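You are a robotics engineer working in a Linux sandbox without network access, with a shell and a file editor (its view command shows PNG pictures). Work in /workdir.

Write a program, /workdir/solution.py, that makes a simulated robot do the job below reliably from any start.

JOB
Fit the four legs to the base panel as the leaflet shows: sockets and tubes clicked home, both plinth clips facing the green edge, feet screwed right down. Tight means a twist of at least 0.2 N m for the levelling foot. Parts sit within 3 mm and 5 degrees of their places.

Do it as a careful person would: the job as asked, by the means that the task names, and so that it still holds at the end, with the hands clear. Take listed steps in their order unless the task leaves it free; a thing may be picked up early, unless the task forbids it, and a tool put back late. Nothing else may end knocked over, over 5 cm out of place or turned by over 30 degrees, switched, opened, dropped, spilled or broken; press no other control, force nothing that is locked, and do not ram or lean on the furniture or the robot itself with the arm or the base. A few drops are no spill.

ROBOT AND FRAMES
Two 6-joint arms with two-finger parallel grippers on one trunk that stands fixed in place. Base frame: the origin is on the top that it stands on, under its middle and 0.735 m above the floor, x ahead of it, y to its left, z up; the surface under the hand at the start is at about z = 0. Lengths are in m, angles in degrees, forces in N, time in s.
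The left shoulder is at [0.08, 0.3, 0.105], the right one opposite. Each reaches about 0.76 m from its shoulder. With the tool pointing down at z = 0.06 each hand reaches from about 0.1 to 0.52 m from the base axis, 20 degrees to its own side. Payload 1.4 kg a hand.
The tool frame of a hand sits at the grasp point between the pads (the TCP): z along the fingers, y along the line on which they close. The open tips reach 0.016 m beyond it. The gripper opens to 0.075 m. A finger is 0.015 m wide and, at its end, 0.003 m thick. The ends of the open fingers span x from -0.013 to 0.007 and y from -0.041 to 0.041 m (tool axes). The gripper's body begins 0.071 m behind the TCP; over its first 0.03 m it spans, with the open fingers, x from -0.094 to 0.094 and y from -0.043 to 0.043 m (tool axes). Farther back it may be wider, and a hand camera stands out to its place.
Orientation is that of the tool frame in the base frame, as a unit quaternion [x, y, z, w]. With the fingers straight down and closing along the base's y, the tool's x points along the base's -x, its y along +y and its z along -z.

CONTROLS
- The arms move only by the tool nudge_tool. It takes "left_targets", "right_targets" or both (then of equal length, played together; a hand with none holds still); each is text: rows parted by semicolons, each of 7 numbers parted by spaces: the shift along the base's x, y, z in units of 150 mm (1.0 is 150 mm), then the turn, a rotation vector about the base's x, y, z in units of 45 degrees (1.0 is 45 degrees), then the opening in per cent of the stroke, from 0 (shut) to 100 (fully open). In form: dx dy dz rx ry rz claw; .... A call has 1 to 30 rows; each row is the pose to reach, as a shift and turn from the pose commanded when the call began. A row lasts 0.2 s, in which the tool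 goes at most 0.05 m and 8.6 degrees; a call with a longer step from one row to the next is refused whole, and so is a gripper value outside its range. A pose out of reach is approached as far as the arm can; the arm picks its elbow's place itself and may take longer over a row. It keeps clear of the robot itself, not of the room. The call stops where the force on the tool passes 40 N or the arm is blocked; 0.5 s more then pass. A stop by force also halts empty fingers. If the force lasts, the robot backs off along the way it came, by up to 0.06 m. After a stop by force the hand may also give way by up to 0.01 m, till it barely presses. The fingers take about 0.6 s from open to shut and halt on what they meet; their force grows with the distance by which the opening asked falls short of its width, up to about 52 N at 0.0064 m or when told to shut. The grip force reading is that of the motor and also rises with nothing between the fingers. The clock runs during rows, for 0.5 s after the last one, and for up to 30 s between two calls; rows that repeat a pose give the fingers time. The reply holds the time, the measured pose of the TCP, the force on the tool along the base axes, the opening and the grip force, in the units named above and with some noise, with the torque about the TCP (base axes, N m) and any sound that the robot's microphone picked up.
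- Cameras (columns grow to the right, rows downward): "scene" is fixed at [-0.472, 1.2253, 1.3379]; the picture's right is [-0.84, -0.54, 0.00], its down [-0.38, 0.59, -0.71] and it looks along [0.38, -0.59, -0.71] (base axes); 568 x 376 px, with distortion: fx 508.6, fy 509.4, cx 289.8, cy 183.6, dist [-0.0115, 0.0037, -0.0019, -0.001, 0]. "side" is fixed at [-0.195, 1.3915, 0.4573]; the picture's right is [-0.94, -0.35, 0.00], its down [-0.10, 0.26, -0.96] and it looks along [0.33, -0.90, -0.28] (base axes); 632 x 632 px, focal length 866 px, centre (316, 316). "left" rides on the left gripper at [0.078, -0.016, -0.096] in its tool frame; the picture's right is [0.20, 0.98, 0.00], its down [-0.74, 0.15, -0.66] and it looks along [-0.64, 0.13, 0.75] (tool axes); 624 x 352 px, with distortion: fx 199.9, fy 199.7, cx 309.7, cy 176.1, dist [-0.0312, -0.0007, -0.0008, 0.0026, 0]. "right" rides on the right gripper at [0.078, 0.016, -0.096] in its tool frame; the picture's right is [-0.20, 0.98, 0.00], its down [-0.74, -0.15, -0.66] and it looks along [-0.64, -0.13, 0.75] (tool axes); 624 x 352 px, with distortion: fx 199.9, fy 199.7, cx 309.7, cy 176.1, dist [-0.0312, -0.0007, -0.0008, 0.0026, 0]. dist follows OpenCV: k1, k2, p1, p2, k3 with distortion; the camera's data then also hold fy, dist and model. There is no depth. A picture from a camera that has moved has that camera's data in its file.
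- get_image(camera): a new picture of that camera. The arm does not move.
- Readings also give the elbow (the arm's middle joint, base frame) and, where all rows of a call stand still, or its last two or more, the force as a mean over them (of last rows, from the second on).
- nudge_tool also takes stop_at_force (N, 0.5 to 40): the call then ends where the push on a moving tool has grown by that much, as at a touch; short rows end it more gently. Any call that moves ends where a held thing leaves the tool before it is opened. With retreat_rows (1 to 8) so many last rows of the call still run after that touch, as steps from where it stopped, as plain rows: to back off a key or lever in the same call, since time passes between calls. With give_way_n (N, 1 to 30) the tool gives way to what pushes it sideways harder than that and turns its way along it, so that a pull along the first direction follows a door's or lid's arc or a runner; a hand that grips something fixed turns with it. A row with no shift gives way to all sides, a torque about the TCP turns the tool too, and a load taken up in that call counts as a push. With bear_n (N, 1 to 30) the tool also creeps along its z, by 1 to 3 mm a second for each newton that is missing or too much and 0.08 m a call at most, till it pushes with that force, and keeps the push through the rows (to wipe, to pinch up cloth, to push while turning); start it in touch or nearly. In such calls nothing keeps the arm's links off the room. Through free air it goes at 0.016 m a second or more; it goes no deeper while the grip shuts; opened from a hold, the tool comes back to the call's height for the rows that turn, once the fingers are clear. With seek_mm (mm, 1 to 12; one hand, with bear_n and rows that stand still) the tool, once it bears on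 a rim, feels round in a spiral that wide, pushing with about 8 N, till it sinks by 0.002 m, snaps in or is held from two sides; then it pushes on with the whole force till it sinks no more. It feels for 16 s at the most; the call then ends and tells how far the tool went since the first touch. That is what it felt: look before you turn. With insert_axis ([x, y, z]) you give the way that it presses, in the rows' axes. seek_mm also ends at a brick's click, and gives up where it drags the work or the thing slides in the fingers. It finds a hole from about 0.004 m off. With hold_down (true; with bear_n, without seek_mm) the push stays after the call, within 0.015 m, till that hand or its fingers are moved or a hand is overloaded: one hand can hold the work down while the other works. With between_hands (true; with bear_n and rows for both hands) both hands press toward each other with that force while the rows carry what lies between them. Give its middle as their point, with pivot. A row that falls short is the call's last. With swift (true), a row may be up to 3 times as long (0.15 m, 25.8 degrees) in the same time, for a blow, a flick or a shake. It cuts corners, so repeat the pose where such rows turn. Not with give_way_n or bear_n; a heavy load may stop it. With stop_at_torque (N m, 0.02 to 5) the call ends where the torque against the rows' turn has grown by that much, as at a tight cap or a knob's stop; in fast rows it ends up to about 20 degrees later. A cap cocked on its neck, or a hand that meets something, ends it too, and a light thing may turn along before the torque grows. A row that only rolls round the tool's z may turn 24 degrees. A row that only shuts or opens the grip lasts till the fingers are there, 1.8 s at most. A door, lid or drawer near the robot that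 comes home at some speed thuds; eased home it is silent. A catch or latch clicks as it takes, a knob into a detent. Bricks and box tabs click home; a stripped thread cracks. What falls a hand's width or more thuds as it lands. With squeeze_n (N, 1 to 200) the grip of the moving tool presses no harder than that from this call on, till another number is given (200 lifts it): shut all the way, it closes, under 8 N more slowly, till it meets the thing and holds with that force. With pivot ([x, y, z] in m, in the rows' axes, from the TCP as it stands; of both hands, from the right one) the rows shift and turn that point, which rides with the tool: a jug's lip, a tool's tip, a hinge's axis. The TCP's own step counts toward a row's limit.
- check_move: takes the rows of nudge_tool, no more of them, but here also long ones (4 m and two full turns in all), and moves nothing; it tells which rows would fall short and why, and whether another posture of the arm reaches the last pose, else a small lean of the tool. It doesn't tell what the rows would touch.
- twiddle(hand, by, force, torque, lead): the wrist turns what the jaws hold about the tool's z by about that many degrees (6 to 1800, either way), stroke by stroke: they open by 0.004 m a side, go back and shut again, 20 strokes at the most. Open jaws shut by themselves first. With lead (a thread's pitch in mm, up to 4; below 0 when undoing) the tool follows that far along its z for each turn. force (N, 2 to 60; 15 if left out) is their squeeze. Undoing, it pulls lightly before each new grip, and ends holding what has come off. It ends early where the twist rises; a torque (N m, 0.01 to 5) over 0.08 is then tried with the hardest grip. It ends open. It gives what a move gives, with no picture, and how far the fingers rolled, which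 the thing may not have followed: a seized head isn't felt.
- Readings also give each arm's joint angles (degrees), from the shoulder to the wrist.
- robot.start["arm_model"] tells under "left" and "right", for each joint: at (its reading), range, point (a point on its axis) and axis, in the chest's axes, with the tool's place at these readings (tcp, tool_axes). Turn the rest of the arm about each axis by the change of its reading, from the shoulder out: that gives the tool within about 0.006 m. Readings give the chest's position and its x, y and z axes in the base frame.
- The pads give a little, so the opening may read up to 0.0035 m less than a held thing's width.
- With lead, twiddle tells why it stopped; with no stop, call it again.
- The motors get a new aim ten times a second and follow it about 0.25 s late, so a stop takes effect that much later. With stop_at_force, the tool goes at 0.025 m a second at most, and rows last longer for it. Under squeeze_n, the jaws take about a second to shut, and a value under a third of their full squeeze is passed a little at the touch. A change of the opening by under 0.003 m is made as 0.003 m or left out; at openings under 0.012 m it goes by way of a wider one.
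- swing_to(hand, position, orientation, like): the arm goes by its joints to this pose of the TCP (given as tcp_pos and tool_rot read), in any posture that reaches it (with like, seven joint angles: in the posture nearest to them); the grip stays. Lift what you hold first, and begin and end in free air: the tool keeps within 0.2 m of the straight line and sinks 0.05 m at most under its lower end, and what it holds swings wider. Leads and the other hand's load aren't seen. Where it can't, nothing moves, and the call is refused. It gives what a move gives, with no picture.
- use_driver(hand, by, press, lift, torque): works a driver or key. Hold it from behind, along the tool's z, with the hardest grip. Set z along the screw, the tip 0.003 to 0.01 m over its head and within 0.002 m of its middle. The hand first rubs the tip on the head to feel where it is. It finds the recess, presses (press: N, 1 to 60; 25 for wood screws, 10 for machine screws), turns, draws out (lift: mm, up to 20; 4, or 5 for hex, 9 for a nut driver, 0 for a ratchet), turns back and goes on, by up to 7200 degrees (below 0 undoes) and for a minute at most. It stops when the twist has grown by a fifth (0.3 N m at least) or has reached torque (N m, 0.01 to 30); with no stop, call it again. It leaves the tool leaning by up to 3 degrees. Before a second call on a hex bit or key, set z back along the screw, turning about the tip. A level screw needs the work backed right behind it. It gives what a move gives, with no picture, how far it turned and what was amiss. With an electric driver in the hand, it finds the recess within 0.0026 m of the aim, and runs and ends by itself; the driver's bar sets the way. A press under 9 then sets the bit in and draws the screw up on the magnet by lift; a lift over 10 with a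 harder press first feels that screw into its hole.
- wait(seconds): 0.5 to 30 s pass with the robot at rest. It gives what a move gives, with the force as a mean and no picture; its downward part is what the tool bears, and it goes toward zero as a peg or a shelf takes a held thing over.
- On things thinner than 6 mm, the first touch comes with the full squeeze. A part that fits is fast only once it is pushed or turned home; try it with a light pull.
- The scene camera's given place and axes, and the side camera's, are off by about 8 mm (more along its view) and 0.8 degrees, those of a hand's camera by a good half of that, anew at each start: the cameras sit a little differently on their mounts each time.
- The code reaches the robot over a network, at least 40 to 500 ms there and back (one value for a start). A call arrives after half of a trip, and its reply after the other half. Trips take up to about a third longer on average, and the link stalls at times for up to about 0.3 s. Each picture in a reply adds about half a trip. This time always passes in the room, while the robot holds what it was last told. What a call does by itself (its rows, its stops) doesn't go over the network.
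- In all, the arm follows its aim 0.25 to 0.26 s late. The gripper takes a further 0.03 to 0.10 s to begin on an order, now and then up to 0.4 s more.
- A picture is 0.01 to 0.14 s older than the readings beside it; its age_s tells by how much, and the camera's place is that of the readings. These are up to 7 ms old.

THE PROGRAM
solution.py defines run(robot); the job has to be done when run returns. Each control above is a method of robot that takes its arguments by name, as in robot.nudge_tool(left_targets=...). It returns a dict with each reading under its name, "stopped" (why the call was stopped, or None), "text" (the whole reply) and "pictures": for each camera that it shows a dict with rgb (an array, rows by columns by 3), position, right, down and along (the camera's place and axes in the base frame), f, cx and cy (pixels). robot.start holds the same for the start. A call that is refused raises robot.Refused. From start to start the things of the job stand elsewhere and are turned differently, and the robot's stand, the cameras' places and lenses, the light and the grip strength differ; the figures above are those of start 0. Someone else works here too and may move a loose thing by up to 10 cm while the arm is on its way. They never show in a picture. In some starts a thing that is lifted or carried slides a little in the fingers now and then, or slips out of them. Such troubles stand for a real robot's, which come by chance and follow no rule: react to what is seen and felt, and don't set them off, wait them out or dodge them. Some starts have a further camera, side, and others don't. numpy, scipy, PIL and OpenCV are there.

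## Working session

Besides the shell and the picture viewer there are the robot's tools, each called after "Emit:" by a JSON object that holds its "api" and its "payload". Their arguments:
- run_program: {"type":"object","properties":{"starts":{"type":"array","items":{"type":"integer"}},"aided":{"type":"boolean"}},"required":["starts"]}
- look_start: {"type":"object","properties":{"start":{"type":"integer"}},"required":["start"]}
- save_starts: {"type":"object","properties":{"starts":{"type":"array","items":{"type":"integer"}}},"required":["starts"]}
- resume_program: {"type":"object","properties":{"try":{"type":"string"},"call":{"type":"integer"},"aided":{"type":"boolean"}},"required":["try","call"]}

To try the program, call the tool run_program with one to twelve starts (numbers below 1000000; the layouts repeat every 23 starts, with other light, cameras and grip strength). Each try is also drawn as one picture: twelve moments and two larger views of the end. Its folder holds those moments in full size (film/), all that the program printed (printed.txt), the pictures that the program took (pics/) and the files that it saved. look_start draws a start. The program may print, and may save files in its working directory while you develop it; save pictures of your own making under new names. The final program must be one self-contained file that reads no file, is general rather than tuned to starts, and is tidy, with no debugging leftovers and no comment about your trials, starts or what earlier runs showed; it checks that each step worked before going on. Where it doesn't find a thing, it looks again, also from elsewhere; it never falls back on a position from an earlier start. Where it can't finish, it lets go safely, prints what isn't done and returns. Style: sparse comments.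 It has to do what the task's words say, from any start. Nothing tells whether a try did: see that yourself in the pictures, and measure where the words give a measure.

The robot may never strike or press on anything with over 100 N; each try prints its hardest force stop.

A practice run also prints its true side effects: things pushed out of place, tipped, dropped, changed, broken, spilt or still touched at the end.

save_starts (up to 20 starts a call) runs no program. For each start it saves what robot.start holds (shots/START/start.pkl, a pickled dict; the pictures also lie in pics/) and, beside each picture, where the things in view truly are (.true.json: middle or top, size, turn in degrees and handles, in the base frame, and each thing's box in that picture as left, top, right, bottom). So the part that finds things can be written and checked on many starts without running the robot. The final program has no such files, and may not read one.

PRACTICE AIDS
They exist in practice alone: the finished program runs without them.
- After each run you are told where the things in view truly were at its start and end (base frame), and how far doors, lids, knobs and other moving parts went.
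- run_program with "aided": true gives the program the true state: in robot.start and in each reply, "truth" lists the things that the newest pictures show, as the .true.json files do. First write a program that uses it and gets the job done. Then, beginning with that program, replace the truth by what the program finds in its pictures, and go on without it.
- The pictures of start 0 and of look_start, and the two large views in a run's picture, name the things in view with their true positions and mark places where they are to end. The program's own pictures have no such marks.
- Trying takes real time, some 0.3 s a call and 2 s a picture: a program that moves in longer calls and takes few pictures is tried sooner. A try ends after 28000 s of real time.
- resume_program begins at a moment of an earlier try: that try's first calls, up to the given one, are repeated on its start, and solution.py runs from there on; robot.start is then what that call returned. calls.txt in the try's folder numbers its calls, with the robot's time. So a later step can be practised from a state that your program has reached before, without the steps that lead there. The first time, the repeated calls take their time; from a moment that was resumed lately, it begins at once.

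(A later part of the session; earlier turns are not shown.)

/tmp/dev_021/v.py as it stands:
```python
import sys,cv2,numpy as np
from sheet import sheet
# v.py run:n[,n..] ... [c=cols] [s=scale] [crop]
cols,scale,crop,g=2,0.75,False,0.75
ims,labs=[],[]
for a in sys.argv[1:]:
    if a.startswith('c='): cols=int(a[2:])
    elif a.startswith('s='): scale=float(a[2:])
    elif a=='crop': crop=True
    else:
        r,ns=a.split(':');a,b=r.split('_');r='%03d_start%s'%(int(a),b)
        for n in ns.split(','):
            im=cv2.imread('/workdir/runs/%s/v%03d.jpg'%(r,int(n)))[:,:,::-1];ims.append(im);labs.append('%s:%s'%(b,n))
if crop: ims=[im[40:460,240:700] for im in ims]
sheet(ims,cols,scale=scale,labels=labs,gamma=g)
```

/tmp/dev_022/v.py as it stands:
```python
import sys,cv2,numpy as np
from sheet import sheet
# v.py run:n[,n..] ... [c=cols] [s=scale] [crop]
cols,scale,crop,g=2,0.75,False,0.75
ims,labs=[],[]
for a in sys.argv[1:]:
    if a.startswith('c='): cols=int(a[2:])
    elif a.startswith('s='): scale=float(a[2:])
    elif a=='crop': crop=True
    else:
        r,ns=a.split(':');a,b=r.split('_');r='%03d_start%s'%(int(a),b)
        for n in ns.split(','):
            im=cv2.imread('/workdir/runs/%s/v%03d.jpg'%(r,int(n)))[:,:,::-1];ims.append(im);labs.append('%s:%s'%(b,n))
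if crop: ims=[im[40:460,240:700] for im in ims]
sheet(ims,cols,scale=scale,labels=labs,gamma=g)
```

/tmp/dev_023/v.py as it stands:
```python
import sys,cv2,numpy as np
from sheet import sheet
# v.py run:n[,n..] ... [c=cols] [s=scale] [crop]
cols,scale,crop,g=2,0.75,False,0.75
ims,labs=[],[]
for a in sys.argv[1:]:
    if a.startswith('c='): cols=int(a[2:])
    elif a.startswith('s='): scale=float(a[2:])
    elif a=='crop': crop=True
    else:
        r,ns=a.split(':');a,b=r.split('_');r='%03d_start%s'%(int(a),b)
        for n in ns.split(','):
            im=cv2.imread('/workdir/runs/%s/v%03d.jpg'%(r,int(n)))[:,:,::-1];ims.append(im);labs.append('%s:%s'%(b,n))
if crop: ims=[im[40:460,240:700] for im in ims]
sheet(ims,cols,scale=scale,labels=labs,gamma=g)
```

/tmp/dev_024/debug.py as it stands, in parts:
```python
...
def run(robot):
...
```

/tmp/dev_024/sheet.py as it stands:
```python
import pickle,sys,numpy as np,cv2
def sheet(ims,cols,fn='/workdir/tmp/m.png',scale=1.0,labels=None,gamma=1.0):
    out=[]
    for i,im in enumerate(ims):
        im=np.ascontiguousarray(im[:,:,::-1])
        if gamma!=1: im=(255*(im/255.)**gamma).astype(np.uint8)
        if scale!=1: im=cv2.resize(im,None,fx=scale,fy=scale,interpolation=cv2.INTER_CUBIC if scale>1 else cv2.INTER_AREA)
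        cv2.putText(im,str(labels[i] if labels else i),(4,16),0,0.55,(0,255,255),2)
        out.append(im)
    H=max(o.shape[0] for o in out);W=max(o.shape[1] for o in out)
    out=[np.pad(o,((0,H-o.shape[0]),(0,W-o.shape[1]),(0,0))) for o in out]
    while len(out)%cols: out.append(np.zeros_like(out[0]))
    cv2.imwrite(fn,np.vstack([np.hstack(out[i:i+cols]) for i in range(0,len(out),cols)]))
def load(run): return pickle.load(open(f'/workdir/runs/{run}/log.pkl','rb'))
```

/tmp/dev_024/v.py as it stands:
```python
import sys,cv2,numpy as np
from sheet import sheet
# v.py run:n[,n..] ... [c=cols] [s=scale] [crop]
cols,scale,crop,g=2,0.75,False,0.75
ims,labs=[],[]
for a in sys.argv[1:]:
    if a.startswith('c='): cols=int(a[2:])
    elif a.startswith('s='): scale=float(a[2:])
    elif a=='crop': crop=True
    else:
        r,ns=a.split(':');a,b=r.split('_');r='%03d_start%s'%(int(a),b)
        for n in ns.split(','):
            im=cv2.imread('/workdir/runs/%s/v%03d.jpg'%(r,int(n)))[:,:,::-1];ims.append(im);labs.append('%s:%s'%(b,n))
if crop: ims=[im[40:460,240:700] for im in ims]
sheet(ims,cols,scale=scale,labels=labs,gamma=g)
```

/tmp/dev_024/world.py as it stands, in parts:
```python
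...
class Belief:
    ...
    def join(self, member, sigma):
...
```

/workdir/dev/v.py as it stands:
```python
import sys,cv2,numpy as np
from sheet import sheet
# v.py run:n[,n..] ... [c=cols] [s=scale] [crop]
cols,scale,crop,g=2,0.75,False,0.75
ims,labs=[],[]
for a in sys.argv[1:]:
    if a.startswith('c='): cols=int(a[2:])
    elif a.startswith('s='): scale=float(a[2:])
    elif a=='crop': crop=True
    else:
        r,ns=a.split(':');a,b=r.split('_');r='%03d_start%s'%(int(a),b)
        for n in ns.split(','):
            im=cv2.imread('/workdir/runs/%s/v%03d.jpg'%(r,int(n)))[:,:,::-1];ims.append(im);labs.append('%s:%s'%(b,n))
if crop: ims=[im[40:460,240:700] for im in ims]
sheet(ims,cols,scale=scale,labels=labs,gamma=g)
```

```bash
cd /workdir/dev; export OMP_NUM_THREADS=1; cat > rep.py <<'E'
import sys,pickle
def replies(run):
    a,b=run.split('_');f=open('/workdir/runs/%03d_start%s/replies.pkl'%(int(a),b),'rb');Rs={}
    while True:
        try: n,name,kw,r=pickle.load(f);Rs[n]=(name,kw,r)
        except EOFError: return Rs
if __name__=='__main__':
    Rs=replies(sys.argv[1])
    for n in sys.argv[2:]:
        name,kw,r=Rs[int(n)];print(n,name,str(kw)[:int(1500)]);print('\n'.join(l for l in r['text'].split('\n') if not l.startswith(('truth','chest')))[:1500])
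E
python3 rep.py 24_68 205; python3 rep.py 24_59 1542;  awk '$1>=299 && $1<=420' ../runs/024_start68/notes.txt | grep -E "found|reach|gone|gripped|shove|TROUBLE"| cut -c1-200
```

```text
205 nudge_tool {'right_targets': '0.01530 0.04258 0.00785 -0.00811 0.00380 0.00431 0.00000; 0.02973 0.08160 0.01507 -0.01619 0.00765 0.00861 0.00000; 0.03654 0.11398 0.01355 -0.01698 0.00700 0.00785 0.00000; 0.04287 0.14498 0.01154 -0.01776 0.00634 0.00710 0.00000; 0.04874 0.17457 0.00906 -0.01855 0.00569 0.00635 0.00000; 0.05675 0.20705 0.00780 -0.01908 0.00524 0.00603 0.00000; 0.06413 0.23746 0.00593 -0.01962 0.00479 0.00571 0.00000; 0.07089 0.26579 0.00344 -0.02016 0.00435 0.00540 0.00000; 0.07930 0.29968 0.00239 -0.02073 0.00391 0.00508 0.00000; 0.08658 0.32973 0.00035 -0.02131 0.00347 0.00476 0.00000; 0.09273 0.35590 -0.00268 -0.02188 0.00304 0.00444 0.00000; 0.09273 0.35590 -0.00268 -0.02188 0.00304 0.00444 0.00000'}
time: 302.5
left_tcp_pos: [0.0416, 0.5062, 0.1961]
left_tool_rot: [0.731, -0.671, -0.093, -0.084]
left_force: [-0.2, 0.5, 0.4]
left_torque: [0.03, -0.02, 0.02]
left_finger_gap: 0.063
left_grip_force: 0.2
left_joint angles: [-95.0, -15.2, 0.0, 100.4, 80.4, 90.1, -0.1]
left_elbow: [0.0641, 0.251, 0.36]
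right_tcp_pos: [0.1397, 0.2995, 0.042]
right_tool_rot: [0.042, 0.938, 0.334, -0.079]
right_force: [-1.8, -4.0, -0.2]
right_torque: [0.03, 0.02, 0.06]
right_finger_gap: 0.0
right_grip_force: 41.8
right_joint angles: [73.8, 50.1, 0.0, 66.1, 26.9, 73.1, 84.6]
right_elbow: [0.1221, -0.086, 0.274]
right hand out of reach, approached as far as the arm can: row 3 (row 3: the arm would meet the other arm; short by 0.004 m and 0.0 degrees)
right joints allow a turn about the tool's z of: [0.0, -100.0]
1542 nudge_tool {'left_targets': '0.00873 -0.02903 0.25700 -0.10878 -0.03885 -0.00080 100.00000; 0.00911 -0.03439 0.51626 -0.21758 -0.07762 -0.00154 100.00000; 0.00115 -0.01596 0.77531 -0.32641 -0.11631 -0.00224 100.00000; -0.01506 0.02618 1.03166 -0.43527 -0.15492 -0.00287 100.00000; -0.03935 0.09170 1.28286 -0.54415 -0.19345 -0.00344 100.00000; -0.07148 0.18004 1.52651 -0.65307 -0.23189 -0.00394 100.00000; -0.11113 0.29042 1.76026 -0.76202 -0.27025 -0.00437 100.00000; -0.15790 0.42185 1.98187 -0.87100 -0.30852 -0.00473 100.00000; -0.21133 0.57312 2.18924 -0.98001 -0.34670 -0.00502 100.00000; -0.27090 0.74283 2.38036 -1.08906 -0.38478 -0.00522 100.00000; -0.33603 0.92942 2.55342 -1.19813 -0.42277 -0.00534 100.00000; -0.34881 1.19383 2.54719 -1.28374 -0.47488 0.06280 100.00000; -0.38075 1.43408 2.46259 -1.36774 -0.53163 0.12759 100.00000; -0.42009 1.63435 2.30704 -1.44996 -0.59301 0.18873 100.00000; -0.45294 1.78293 2.09162 -1.53023 -0.65902 0.24593 100.00000; -0.33021 1.58633 1.94968 -1.39891 -0.60024 0.25508 100.00000; -0.21969 1.40902 1.77684 -1.26752 -0.54150 0.26315 100.00000; -0.12349 1.25453 1.57670 -1.13607 -0.48281 0.27017 100.00000; -0.04343 1.12590 1.35341 -1.00457 -0.42414 0.27618 100.00000; 0.01901 1.02565 1.11156 -0.87304 -0.36550 0.28122 100.00000; 0.06271 0.95570 0.85611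 -0.74148 -0.30686 0.28531 100.00000; 0.08696 0.91737 0.59230 -0.60990 -0.24822 0.28847 100.00000; 0.09141 0.91132 0.32548 -0.47831 -0.18957 0.29074 100.00000; 0.09141 0.91132 0.32548 -0.47831 -0.18957 0.29074
time: 2442.2
left_tcp_pos: [0.1277, 0.1717, 0.3652]
left_tool_rot: [0.471, 0.657, -0.283, 0.516]
left_force: [0.4, 0.4, 0.2]
left_torque: [0.06, 0.0, -0.03]
left_finger_gap: 0.0751
left_grip_force: 0.1
left_joint angles: [74.6, -53.9, 0.0, 96.8, 65.3, 99.8, -3.6]
left_elbow: [0.0091, 0.4861, 0.2612]
left hand out of reach, approached as far as the arm can: row 15 (row 15: the arm can't take that pose from this posture; short by 0.006 m and 1.0 degrees)
right_tcp_pos: [0.0431, -0.5053, 0.1956]
right_tool_rot: [0.732, 0.67, -0.089, 0.085]
right_force: [-0.1, 0.6, 0.6]
right_torque: [0.0, 0.01, -0.01]
right_finger_gap: 0.0751
right_grip_force: 0.1
right_joint angles: [-95.0, -15.3, 0.0, 100.6, 80.5, 89.7, 0.1]
right_elbow: [0.0639, -0.2511, 0.3599]
left joints allow a turn about the tool's z of: [0.0, 0.0]
302 #205 TROUBLE the right arm fell short
336 #223 found socket 0.8992 [0.159 0.341 0.022] [-0.042 0.46 0.887]
336 #223 reach left socket [0.158 0.342 0.022] tilt 0
352 #232 gripped 0.0415 [-0.562 0.497 0.72 0.761 0.329 -0.696]
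390 #267 reach right tube [0.189 -0.244 0.017] tilt -70
413 #278 gripped 0.0325 [-1.3 -0.6 0.2 -0.4 -0.2 0.1]
```

```bash
cd /workdir/runs; tail -12 024_start49/notes.txt | grep -E "plate|truth" | cut -c1-150;  f() { echo "== $1"; awk -v a=$2 -v b=$3 '$1>=a && $1<=b' 024_start$1/notes.txt | grep -v -E "${4:-zzz}" | cut -c1-170; }; f 59 660 830 "align|fits|travel"; f 48 100 215 "align|travel" | grep -v -E "found (foot|tube|clip)|fits v0[012]"
```

```text
2460 #1288 plate 0 True 4.832 -20.35 -2.12 [-0.62 0.845 -0.244 0.716 -0.549]
2460 #1288 truth [0.275 -0.019 0.059] ([0.268, -0.02, 0.059], -91.0, 0)
2468 #1291 plate 1 True 16.4 -14.1 -0.2447 [-1.0 -0.1 -0.2 1.0 -0.1]
2468 #1291 truth [0.275 0.152 0.059] ([0.268, 0.151, 0.059], -91.0, 0)
== 59
691 #496 gripped 0.0405 [2.0 2.8 -1.7 -2.5 3.2 -0.1]
694 #499 in hand 0.0405 [-2.1 -0.0 1.5 0.3 -3.3 -0.8] False
694 #499 deliver 0 3.292
705 #503 in hand 0.0405 [-2.1 -0.0 1.4 0.3 -3.3 -0.8] False
707 #506 in hand 0.0405 [-2.1 -0.0 1.4 0.3 -3.3 -0.8] False
710 #509 in hand 0.0405 [-2.1 -0.0 1.4 0.3 -3.3 -0.8] False
710 #509 hover [0.4 -0.4 84.3 0.1 0.1]
713 #511 sunk [-0.9 -0.6 80.9 0.1 -0.4] [-1.4 -1.0 3.1]
714 #512 tried [-2.3 0.6 80.9 1.6 0.6] [-2.0 2.5 7.9]
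716 #515 in hand 0.0405 [-2.1 -0.0 1.3 0.3 -3.3 -0.7] False
719 #518 in hand 0.0405 [-2.1 -0.0 1.3 0.3 -3.3 -0.7] False
721 #521 in hand 0.0405 [-2.1 -0.0 1.3 0.3 -3.3 -0.7] False
721 #521 hover [0.6 0.6 84.2 0.8 -0.6]
724 #523 sunk [-0.5 0.8 80.7 0.8 -1.3] [-1.1 -1.6 2.6]
726 #524 tried [-1.0 1.0 80.5 1.4 0.5] [-1.9 2.1 7.7]
729 #528 in hand 0.0405 [-2.2 -0.0 1.2 0.3 -3.3 -0.7] False
733 #532 in hand 0.0405 [-2.2 -0.0 1.2 0.3 -3.3 -0.7] False
735 #535 in hand 0.0405 [-2.2 -0.0 1.2 0.3 -3.3 -0.7] False
736 #536 hover [1.4 0.7 85.1 1.0 0.4]
739 #538 sunk [0.7 0.7 80.4 0.7 -0.4] [-1.5 -1.1 2.9]
740 #539 tried [-0.4 1.1 80.0 1.3 0.2] [-1.8 2.1 7.6]
744 #543 in hand 0.0405 [-2.2 -0.0 1.2 0.3 -3.3 -0.7] False
744 #543 hover [-0.4 0.5 87.1 0.1 -0.0]
747 #545 sunk [-1.0 0.1 80.7 -0.2 -1.1] [-1.3 -0.7 2.7]
748 #546 tried [-2.8 1.4 80.4 1.2 -0.1] [-2.0 2.3 7.8]
752 #550 in hand 0.0405 [-2.2 -0.0 1.2 0.3 -3.3 -0.7] False
754 #553 in hand 0.0405 [-2.2 -0.0 1.2 0.3 -3.3 -0.7] False
754 #553 hover [1.2 1.5 86.0 -0.3 -0.2]
757 #555 sunk [0.2 1.3 80.5 -0.5 -1.2] [-1.6 -0.3 2.2]
758 #556 tried [-2.4 2.7 80.8 1.4 0.5] [-2.1 2.2 7.8]
762 #560 in hand 0.0402 [-2.2 -0.0 1.2 0.3 -3.3 -0.7] False
762 #560 hover [-0.4 -0.7 86.9 0.2 0.1]
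765 #562 sunk [-1.4 -0.5 80.6 -0.1 -1.2] [-1.5 -1.4 2.7]
766 #563 tried [-2.4 0.0 80.7 1.4 0.2] [-1.8 2.3 8.2]
766 #563 TROUBLE the clip does not go in
770 #566 deliver 0 3.145
772 #569 in hand 0.0402 [-2.3 -0.0 1.2 0.3 -3.3 -0.7] False
774 #572 in hand 0.0402 [-2.3 -0.0 1.2 0.3 -3.3 -0.7] False
774 #572 hover [0.9 -0.4 86.4 -0.2 0.1]
778 #574 sunk [0.4 -0.7 80.4 -0.5 -1.0] [-1.3 -0.6 2.4]
779 #575 tried [-0.1 -0.0 80.3 1.4 0.6] [-2.0 2.4 7.7]
781 #578 in hand 0.0402 [-2.3 -0.0 1.2 0.3 -3.3 -0.7] False
785 #582 in hand 0.0402 [-2.3 -0.0 1.2 0.3 -3.3 -0.7] False
785 #582 hover [-0.0 0.8 84.6 0.4 -0.7]
788 #584 sunk [-0.7 0.2 80.8 0.3 -1.2] [-1.3 -0.7 2.6]
789 #585 tried [-2.2 0.9 80.7 1.6 0.2] [-1.7 2.3 7.7]
792 #588 in hand 0.0402 [3.8 0.2 4.7 -1.2 -6.4 4.6] True
796 #593 in hand 0.0402 [3.8 0.2 4.7 -1.2 -6.4 4.6] False
796 #593 hover [1.0 1.0 85.9 -0.8 0.8]
799 #595 sunk [1.0 0.6 75.4 -1.4 -1.0] [-0.22 -0.21 -0.2]
800 #596 tried [1.3 1.1 59.3 -1.1 -0.7] [0.6 2.0 0.2]
803 #599 in hand 0.0402 [3.8 0.2 4.7 -1.2 -6.4 4.6] False
808 #605 in hand 0.0402 [4.0 0.2 5.0 -1.1 -6.5 4.7] True
808 #605 hover [-0.4 -0.5 51.7 -0.4 1.1]
811 #607 sunk [-0.8 0.2 43.2 -0.9 -0.4] [-0.4 -1.1 0.8]
812 #608 tried [-0.4 -0.3 34.6 -0.7 0.1] [0.3 1.1 0.4]
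815 #611 in hand 0.0402 [4.0 0.2 5.0 -1.1 -6.5 4.7] False
815 #611 clip [-0.6 0.3 18.8 -0.4 0.4] -0.1829 [-0.5 0.1 1.1]
818 #614 in hand 0.0402 [4.3 0.3 5.1 -1.0 -6.4 4.8] True
818 #614 clip [-0.7 0.6 2.3 0.1 0.5] -0.1418 [0.13 0.22 0.94]
823 #619 left True [-1.0 0.6 0.9 0.3 0.3] 0.1322
823 #619 truth [0.276 -0.024 0.06] ([0.269, -0.021, 0.059], -90.0, 0)
823 #619 checkpoint 
823 #619 choose [[1.3]]
823 #619 reach left clip [0.566 0.435 0.009] tilt 30
== 48
108 #65 fits v030 p103/1.00/3.1 t118/0.67/1.8 s56/0.71/2.2 t29/1.00/1.6 f29/1.00/0.4 s100/1.00/0.6
111 #67 gripped 0.042 [0.218 -0.454 -0.432 -0.529 -0.171 0.096]
114 #70 fits v031 p104/1.00/1.8 t121/0.78/2.2 s84/0.79/1.7 t56/0.91/0.5 f34/0.85/0.2 c23/0.74/1.1 s73/1.00/0.5
114 #70 in hand 0.042 [-0.221 0.052 0.106 0.169 -0.322 0.379] True
114 #70 deliver 2 0.0298
118 #74 fits v032 p70/1.00/2.1 s65/0.95/2.0 f56/0.84/1.7 t34/0.91/1.6 s73/1.00/0.3
118 #74 in hand 0.042 [-0.077 0.09 0.005 0.151 -0.374 0.163] True
122 #78 fits v033 p73/1.00/2.0 s59/0.81/2.4 f57/0.91/0.7 t28/1.00/1.7 s73/1.00/0.4
122 #78 in hand 0.042 [0.098 0.13 -0.157 0.185 -0.54 0.221] True
125 #82 fits v034 p70/1.00/0.9 s65/0.91/1.5 f57/0.88/1.0 t31/0.94/1.8 s73/1.00/0.2
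125 #82 in hand 0.042 [0.159 0.158 -0.2 0.237 -0.591 0.343] True
130 #87 fits v035 p71/1.00/1.8 s57/0.86/1.5 f57/0.88/0.7 t32/0.94/1.1 s73/1.00/0.2
130 #87 in hand 0.042 [0.223 0.19 -0.257 0.272 -0.652 0.403] True
131 #88 hover [-0.8 1.2 18.3 -0.6 -0.5]
133 #90 sunk [0.2 0.6 9.1 -1.5 0.1] [-1.0 1.2 0.7]
135 #91 tried [0.3 0.5 3.7 -0.8 -0.4] [2.2 -1.8 9.3]
136 #92 push 3 [0.1 0.7 4.3 -0.7 -0.5] [1.9 -1.6 7.4] 0.042
138 #93 push 12 [0.7 0.8 2.3 -0.6 -0.5] [0.9 -0.8 13.5] 0.042
139 #94 push 17 [1.1 0.5 0.2 -0.7 -0.5] [1.0 -1.0 18.3] 0.042
140 #95 said ['heard: snap']
140 #95 push 22 [1.2 0.3 -3.8 -0.7 -0.5] [0.3 -0.7 20.8] 0.042
147 #100 fits v036 p92/1.00/0.3 s35/0.86/0.8 c28/0.79/1.6 f54/0.91/1.3 t49/0.82/1.0 s89/1.00/0.6
147 #100 left True [-0.134 -0.046 -0.053 -0.073 -0.004] 119.9
147 #100 truth [0.399 0.028 0.028] ([0.405, 0.03, 0.028], -90.0, 0)
147 #100 checkpoint 
147 #100 choose [[2.5 0.7 0.0] [1.1 0.7 0.0] [2.4 0.7 0.0]]
147 #100 reach left socket [0.098 0.656 0.028] tilt 10
155 #103 fits v037 s89/0.33/1.1!
155 #103 TROUBLE the socket has moved
163 #109 fits v038
168 #113 fits v039
168 #113 found socket 0.8416 [0.096 0.657 0.022] [-0.326 -0.327 0.887]
168 #113 fits v040 s62/0.97/0.7
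168 #113 fits v041 s48/0.96/1.0
168 #113 choose [[2.5 0.7 3.7] [1.1 0.7 3.5] [2.4 0.7 3.5]]
168 #113 reach left socket [0.337 0.353 0.022] tilt 20
179 #117 fits v042 p92/0.99/1.2 c95/0.79/1.1 t95/0.75/1.4 t61/0.98/1.7 s93/0.53/4.4!
179 #117 TROUBLE the socket has moved
186 #123 fits v043 p66/1.00/1.8
190 #127 fits v044 p122/0.99/2.2
194 #131 fits v045 p113/1.00/0.6
194 #131 found socket 0.8908 [0.338 0.351 0.022] [0.462 0.014 0.887]
194 #131 fits v046 s51/0.94/0.3
194 #131 fits v047 s48/0.94/1.3
194 #131 fits v048 s51/0.92/0.5
194 #131 choose [[2.5 3.7 3.9] [1.1 3.5 3.9] [2.4 3.5 3.9]]
194 #131 reach left socket [0.339 0.351 0.022] tilt 30
205 #135 fits v049 p108/1.00/1.5 c85/0.84/1.1 t87/0.83/3.2 t92/0.88/2.3 f62/0.92/0.4 s99/0.95/0.3
209 #139 fits v050 p95/1.00/1.5 c53/0.79/1.1 t48/0.69/3.4 t88/0.92/1.5 f51/0.92/0.5 s118/0.88/1.0
213 #142 gripped 0.0408 [-0.982 0.339 0.762 0.489 0.082 -0.784]
```

```bash
cd /workdir/dev; awk '$1>=660 && $1<=800' ../runs/024_start59/notes.txt | grep -E "fits|reach|gripped" | cut -c1-170 | sed -n '1,12p;48,62p'
```

```text
661 #467 fits v099 f69/0.72/1.6 c121/0.69/0.3
676 #482 fits v100 f82/0.72/3.3 c122/0.11/1.8!
691 #496 gripped 0.0405 [2.0 2.8 -1.7 -2.5 3.2 -0.1]
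694 #499 fits v101 f84/0.89/0.8 f26/0.58/1.6! c96/0.21/2.9!
694 #499 fits v102 c97/0.63/2.5!
705 #503 fits v103 p115/0.97/2.2 t17/0.94/2.7 s30/0.93/0.5 t36/0.83/2.2 s26/1.00/0.8 s22/0.77/1.1 t41/0.80/0.8 c98/0.53/6.5!
705 #503 fits v104 c96/0.57/2.4!
707 #506 fits v105 p110/0.97/1.3 t18/1.00/1.5 s30/0.90/0.4 t37/0.95/1.3 s26/1.00/0.8 s22/0.91/0.9 t43/0.77/0.6 c89/0.21/3.0!
707 #506 fits v106 c96/0.48/2.1!
710 #509 fits v107 p113/0.98/1.1 t21/0.52/0.9! s30/0.87/0.8 t34/0.91/0.7 s26/1.00/0.7 s21/0.90/0.9 t45/0.82/0.4 c99/0.52/6.2!
710 #509 fits v108 c96/0.57/2.2!
716 #515 fits v109 p111/0.99/4.7 t19/0.74/2.3 s32/0.94/0.6 t42/0.83/2.1 s24/1.00/0.9 s21/0.95/0.9 t44/0.80/1.0 c93/0.19/5.7!
```

```bash
cd /workdir/dev; awk '$1>=640 && $1<=693' ../runs/024_start59/notes.txt | cut -c1-150 | head -50; python3 v.py 24_59:99,100,102,104 c=2 s=1.6 crop
```

```text
646 #461 fits v098 p52/0.87/0.6 s47/0.83/1.7 t27/0.63/2.1 f12/0.75/1.8! t51/0.96/0.8 s50/0.86/0.9 t51/0.80/1.6 s20/0.85/0.8 t109/0.83/1.8
646 #461 left True [0.092 0.056 0.409 0.242 -0.135] -159.8
646 #461 truth [0.274 0.148 0.077] ([0.274, 0.15, 0.077], -159.0, 0)
646 #461 checkpoint 
646 #461 choose [[1.4 8.1] [3.8 15.7]]
646 #461 reach right clip [0.529 -0.234 0.009] tilt -20
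646 #461 travel left [95.0 -15.0 100.0 80.0 0.0 0.0] 2
654 #463 travel right [-4.9 48.1 53.4 79.8 -19.3 91.5] 1
661 #467 fits v099 f69/0.72/1.6 c121/0.69/0.3
663 #468   align [1.1 1.7 3.5 -0.0 -0.0 -0.0] [0.4 2.0 -0.4 -0.4 0.2 0.5]
664 #469   align [-2.8 -0.2 1.9 0.4 -0.9 0.1] [0.241 0.69 0.762 -0.359 0.862 0.925]
665 #470   align [-2.3 -0.3 1.9 0.4 -0.9 0.1] [0.2 0.5 0.4 -0.3 2.4 0.2]
666 #471   align [-2.1 -0.3 1.9 0.4 -0.9 0.0] [0.1 0.5 1.1 -0.2 2.4 1.0]
667 #472   align [-2.2 -0.1 1.8 0.3 -0.9 -0.0] [0.1 0.5 1.3 -0.3 2.4 1.4]
668 #473   align [-1.8 -0.5 1.9 0.4 -0.9 -0.0] [0.2 0.5 1.6 -0.7 2.4 0.2]
669 #474   align [-2.1 -0.4 1.6 0.4 -0.9 -0.0] [0.0 0.5 1.9 -0.2 2.2 0.9]
670 #475   align [-1.7 -0.4 1.5 0.5 -0.9 -0.0] [0.1 0.8 1.6 0.3 2.4 1.0]
671 #476   align [-1.6 -0.3 1.6 0.5 -0.9 -0.0] [0.2 0.5 1.8 0.1 2.2 0.3]
672 #477   align [-1.3 -0.4 1.7 0.5 -0.9 -0.0] [0.2 0.7 1.8 0.5 2.1 1.0]
673 #478   align [-1.2 -0.3 1.6 0.5 -0.9 -0.1] [0.1 0.5 2.1 0.1 2.1 1.3]
674 #479   align [-1.6 -0.4 1.7 0.5 -0.9 -0.2] [0.0 0.5 2.1 0.1 1.9 1.1]
676 #482 fits v100 f82/0.72/3.3 c122/0.11/1.8!
676 #482   align [-1.8 -0.5 1.9 0.4 -0.8 -0.2] [0.1 0.5 2.1 0.1 2.2 0.2]
677 #483   align [-1.3 -0.5 1.2 0.5 -0.7 -0.1] [0.0 0.7 1.9 -0.3 2.3 -0.5]
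678 #484   align [-1.0 -0.5 1.2 0.5 -0.7 -0.0] [0.1 0.6 2.1 -0.1 2.2 0.1]
679 #485   align [-1.1 -0.4 1.2 0.5 -0.8 0.0] [0.1 0.7 1.7 0.3 2.2 0.1]
680 #486   align [-1.2 -0.3 1.0 0.5 -0.8 0.0] [0.1 0.5 2.0 0.2 2.0 0.1]
682 #487   align [-1.1 -0.2 1.1 0.5 -0.8 -0.0] [0.1 0.6 0.3 0.8 2.3 0.1]
682 #488   align [-0.9 -0.4 1.2 0.5 -0.8 -0.0] [0.1 0.5 1.1 0.3 2.1 0.9]
684 #489   align [-0.9 -0.5 1.3 0.5 -0.8 -0.0] [0.1 0.5 1.4 0.3 2.0 1.0]
684 #490   align [-1.0 -0.4 1.2 0.5 -0.8 -0.0] [0.1 0.5 1.6 0.3 1.9 0.3]
686 #491   align [-0.9 -0.3 1.1 0.5 -0.8 -0.0] [0.1 0.5 1.9 0.2 1.9 0.2]
687 #492   align [-1.0 -0.4 1.1 0.5 -0.8 -0.0] [0.1 0.5 2.1 0.2 2.0 0.8]
688 #493   align [-1.0 -0.4 1.1 0.5 -0.8 -0.0] [0.1 0.5 2.1 0.2 1.9 0.2]
691 #496 gripped 0.0405 [2.0 2.8 -1.7 -2.5 3.2 -0.1]
```

View /workdir/tmp/m.png

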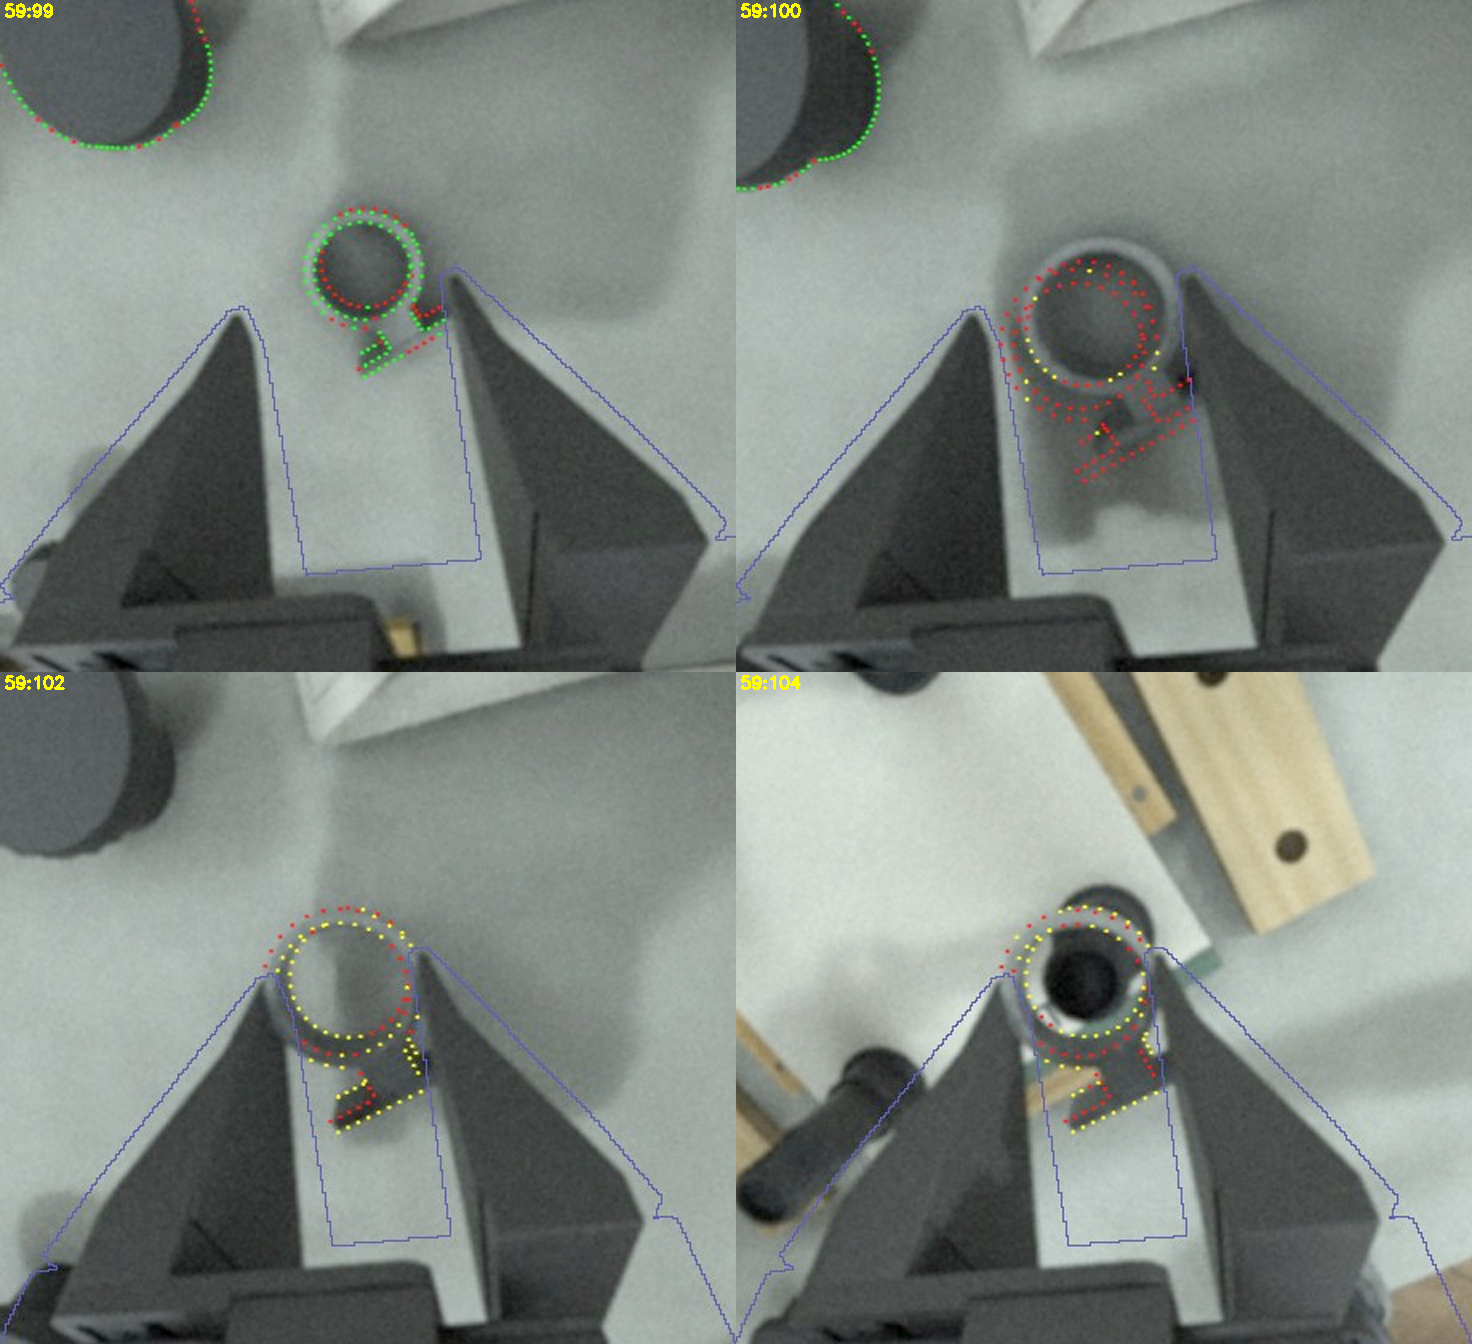

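```bash
cd /workdir/dev; wc -l kin.py vis.py shapes.py world.py find.py arm.py room.py cell.py plan.py job.py debug.py build.py; cat build.py
```

```text
   190 kin.py
   180 vis.py
    50 shapes.py
   189 world.py
   188 find.py
   246 arm.py
   108 room.py
   223 cell.py
   129 plan.py
   554 job.py
   110 debug.py
    14 build.py
  2181 total
import sys,re
mods='kin vis shapes world find arm room cell plan job'.split()
s=''.join(open('/workdir/dev/%s.py'%m).read() for m in mods)
if 'final' in sys.argv:
    s=''.join(l for l in s.splitlines(True) if not l.strip().startswith('note('))
else:
    s+=open('/workdir/dev/debug.py').read()
    for a in sys.argv[1:]:
        if a.endswith('.pkl'):
            import base64;s+='\nSTATE=%r\n'%base64.b64encode(open(a,'rb').read());continue
        s+='\n'+(open(a).read() if a.endswith('.py') else a)+'\n'
compile(s,'solution.py','exec')
open('/workdir/solution.py','w').write(s)
print(len(s.splitlines()),'lines')
```

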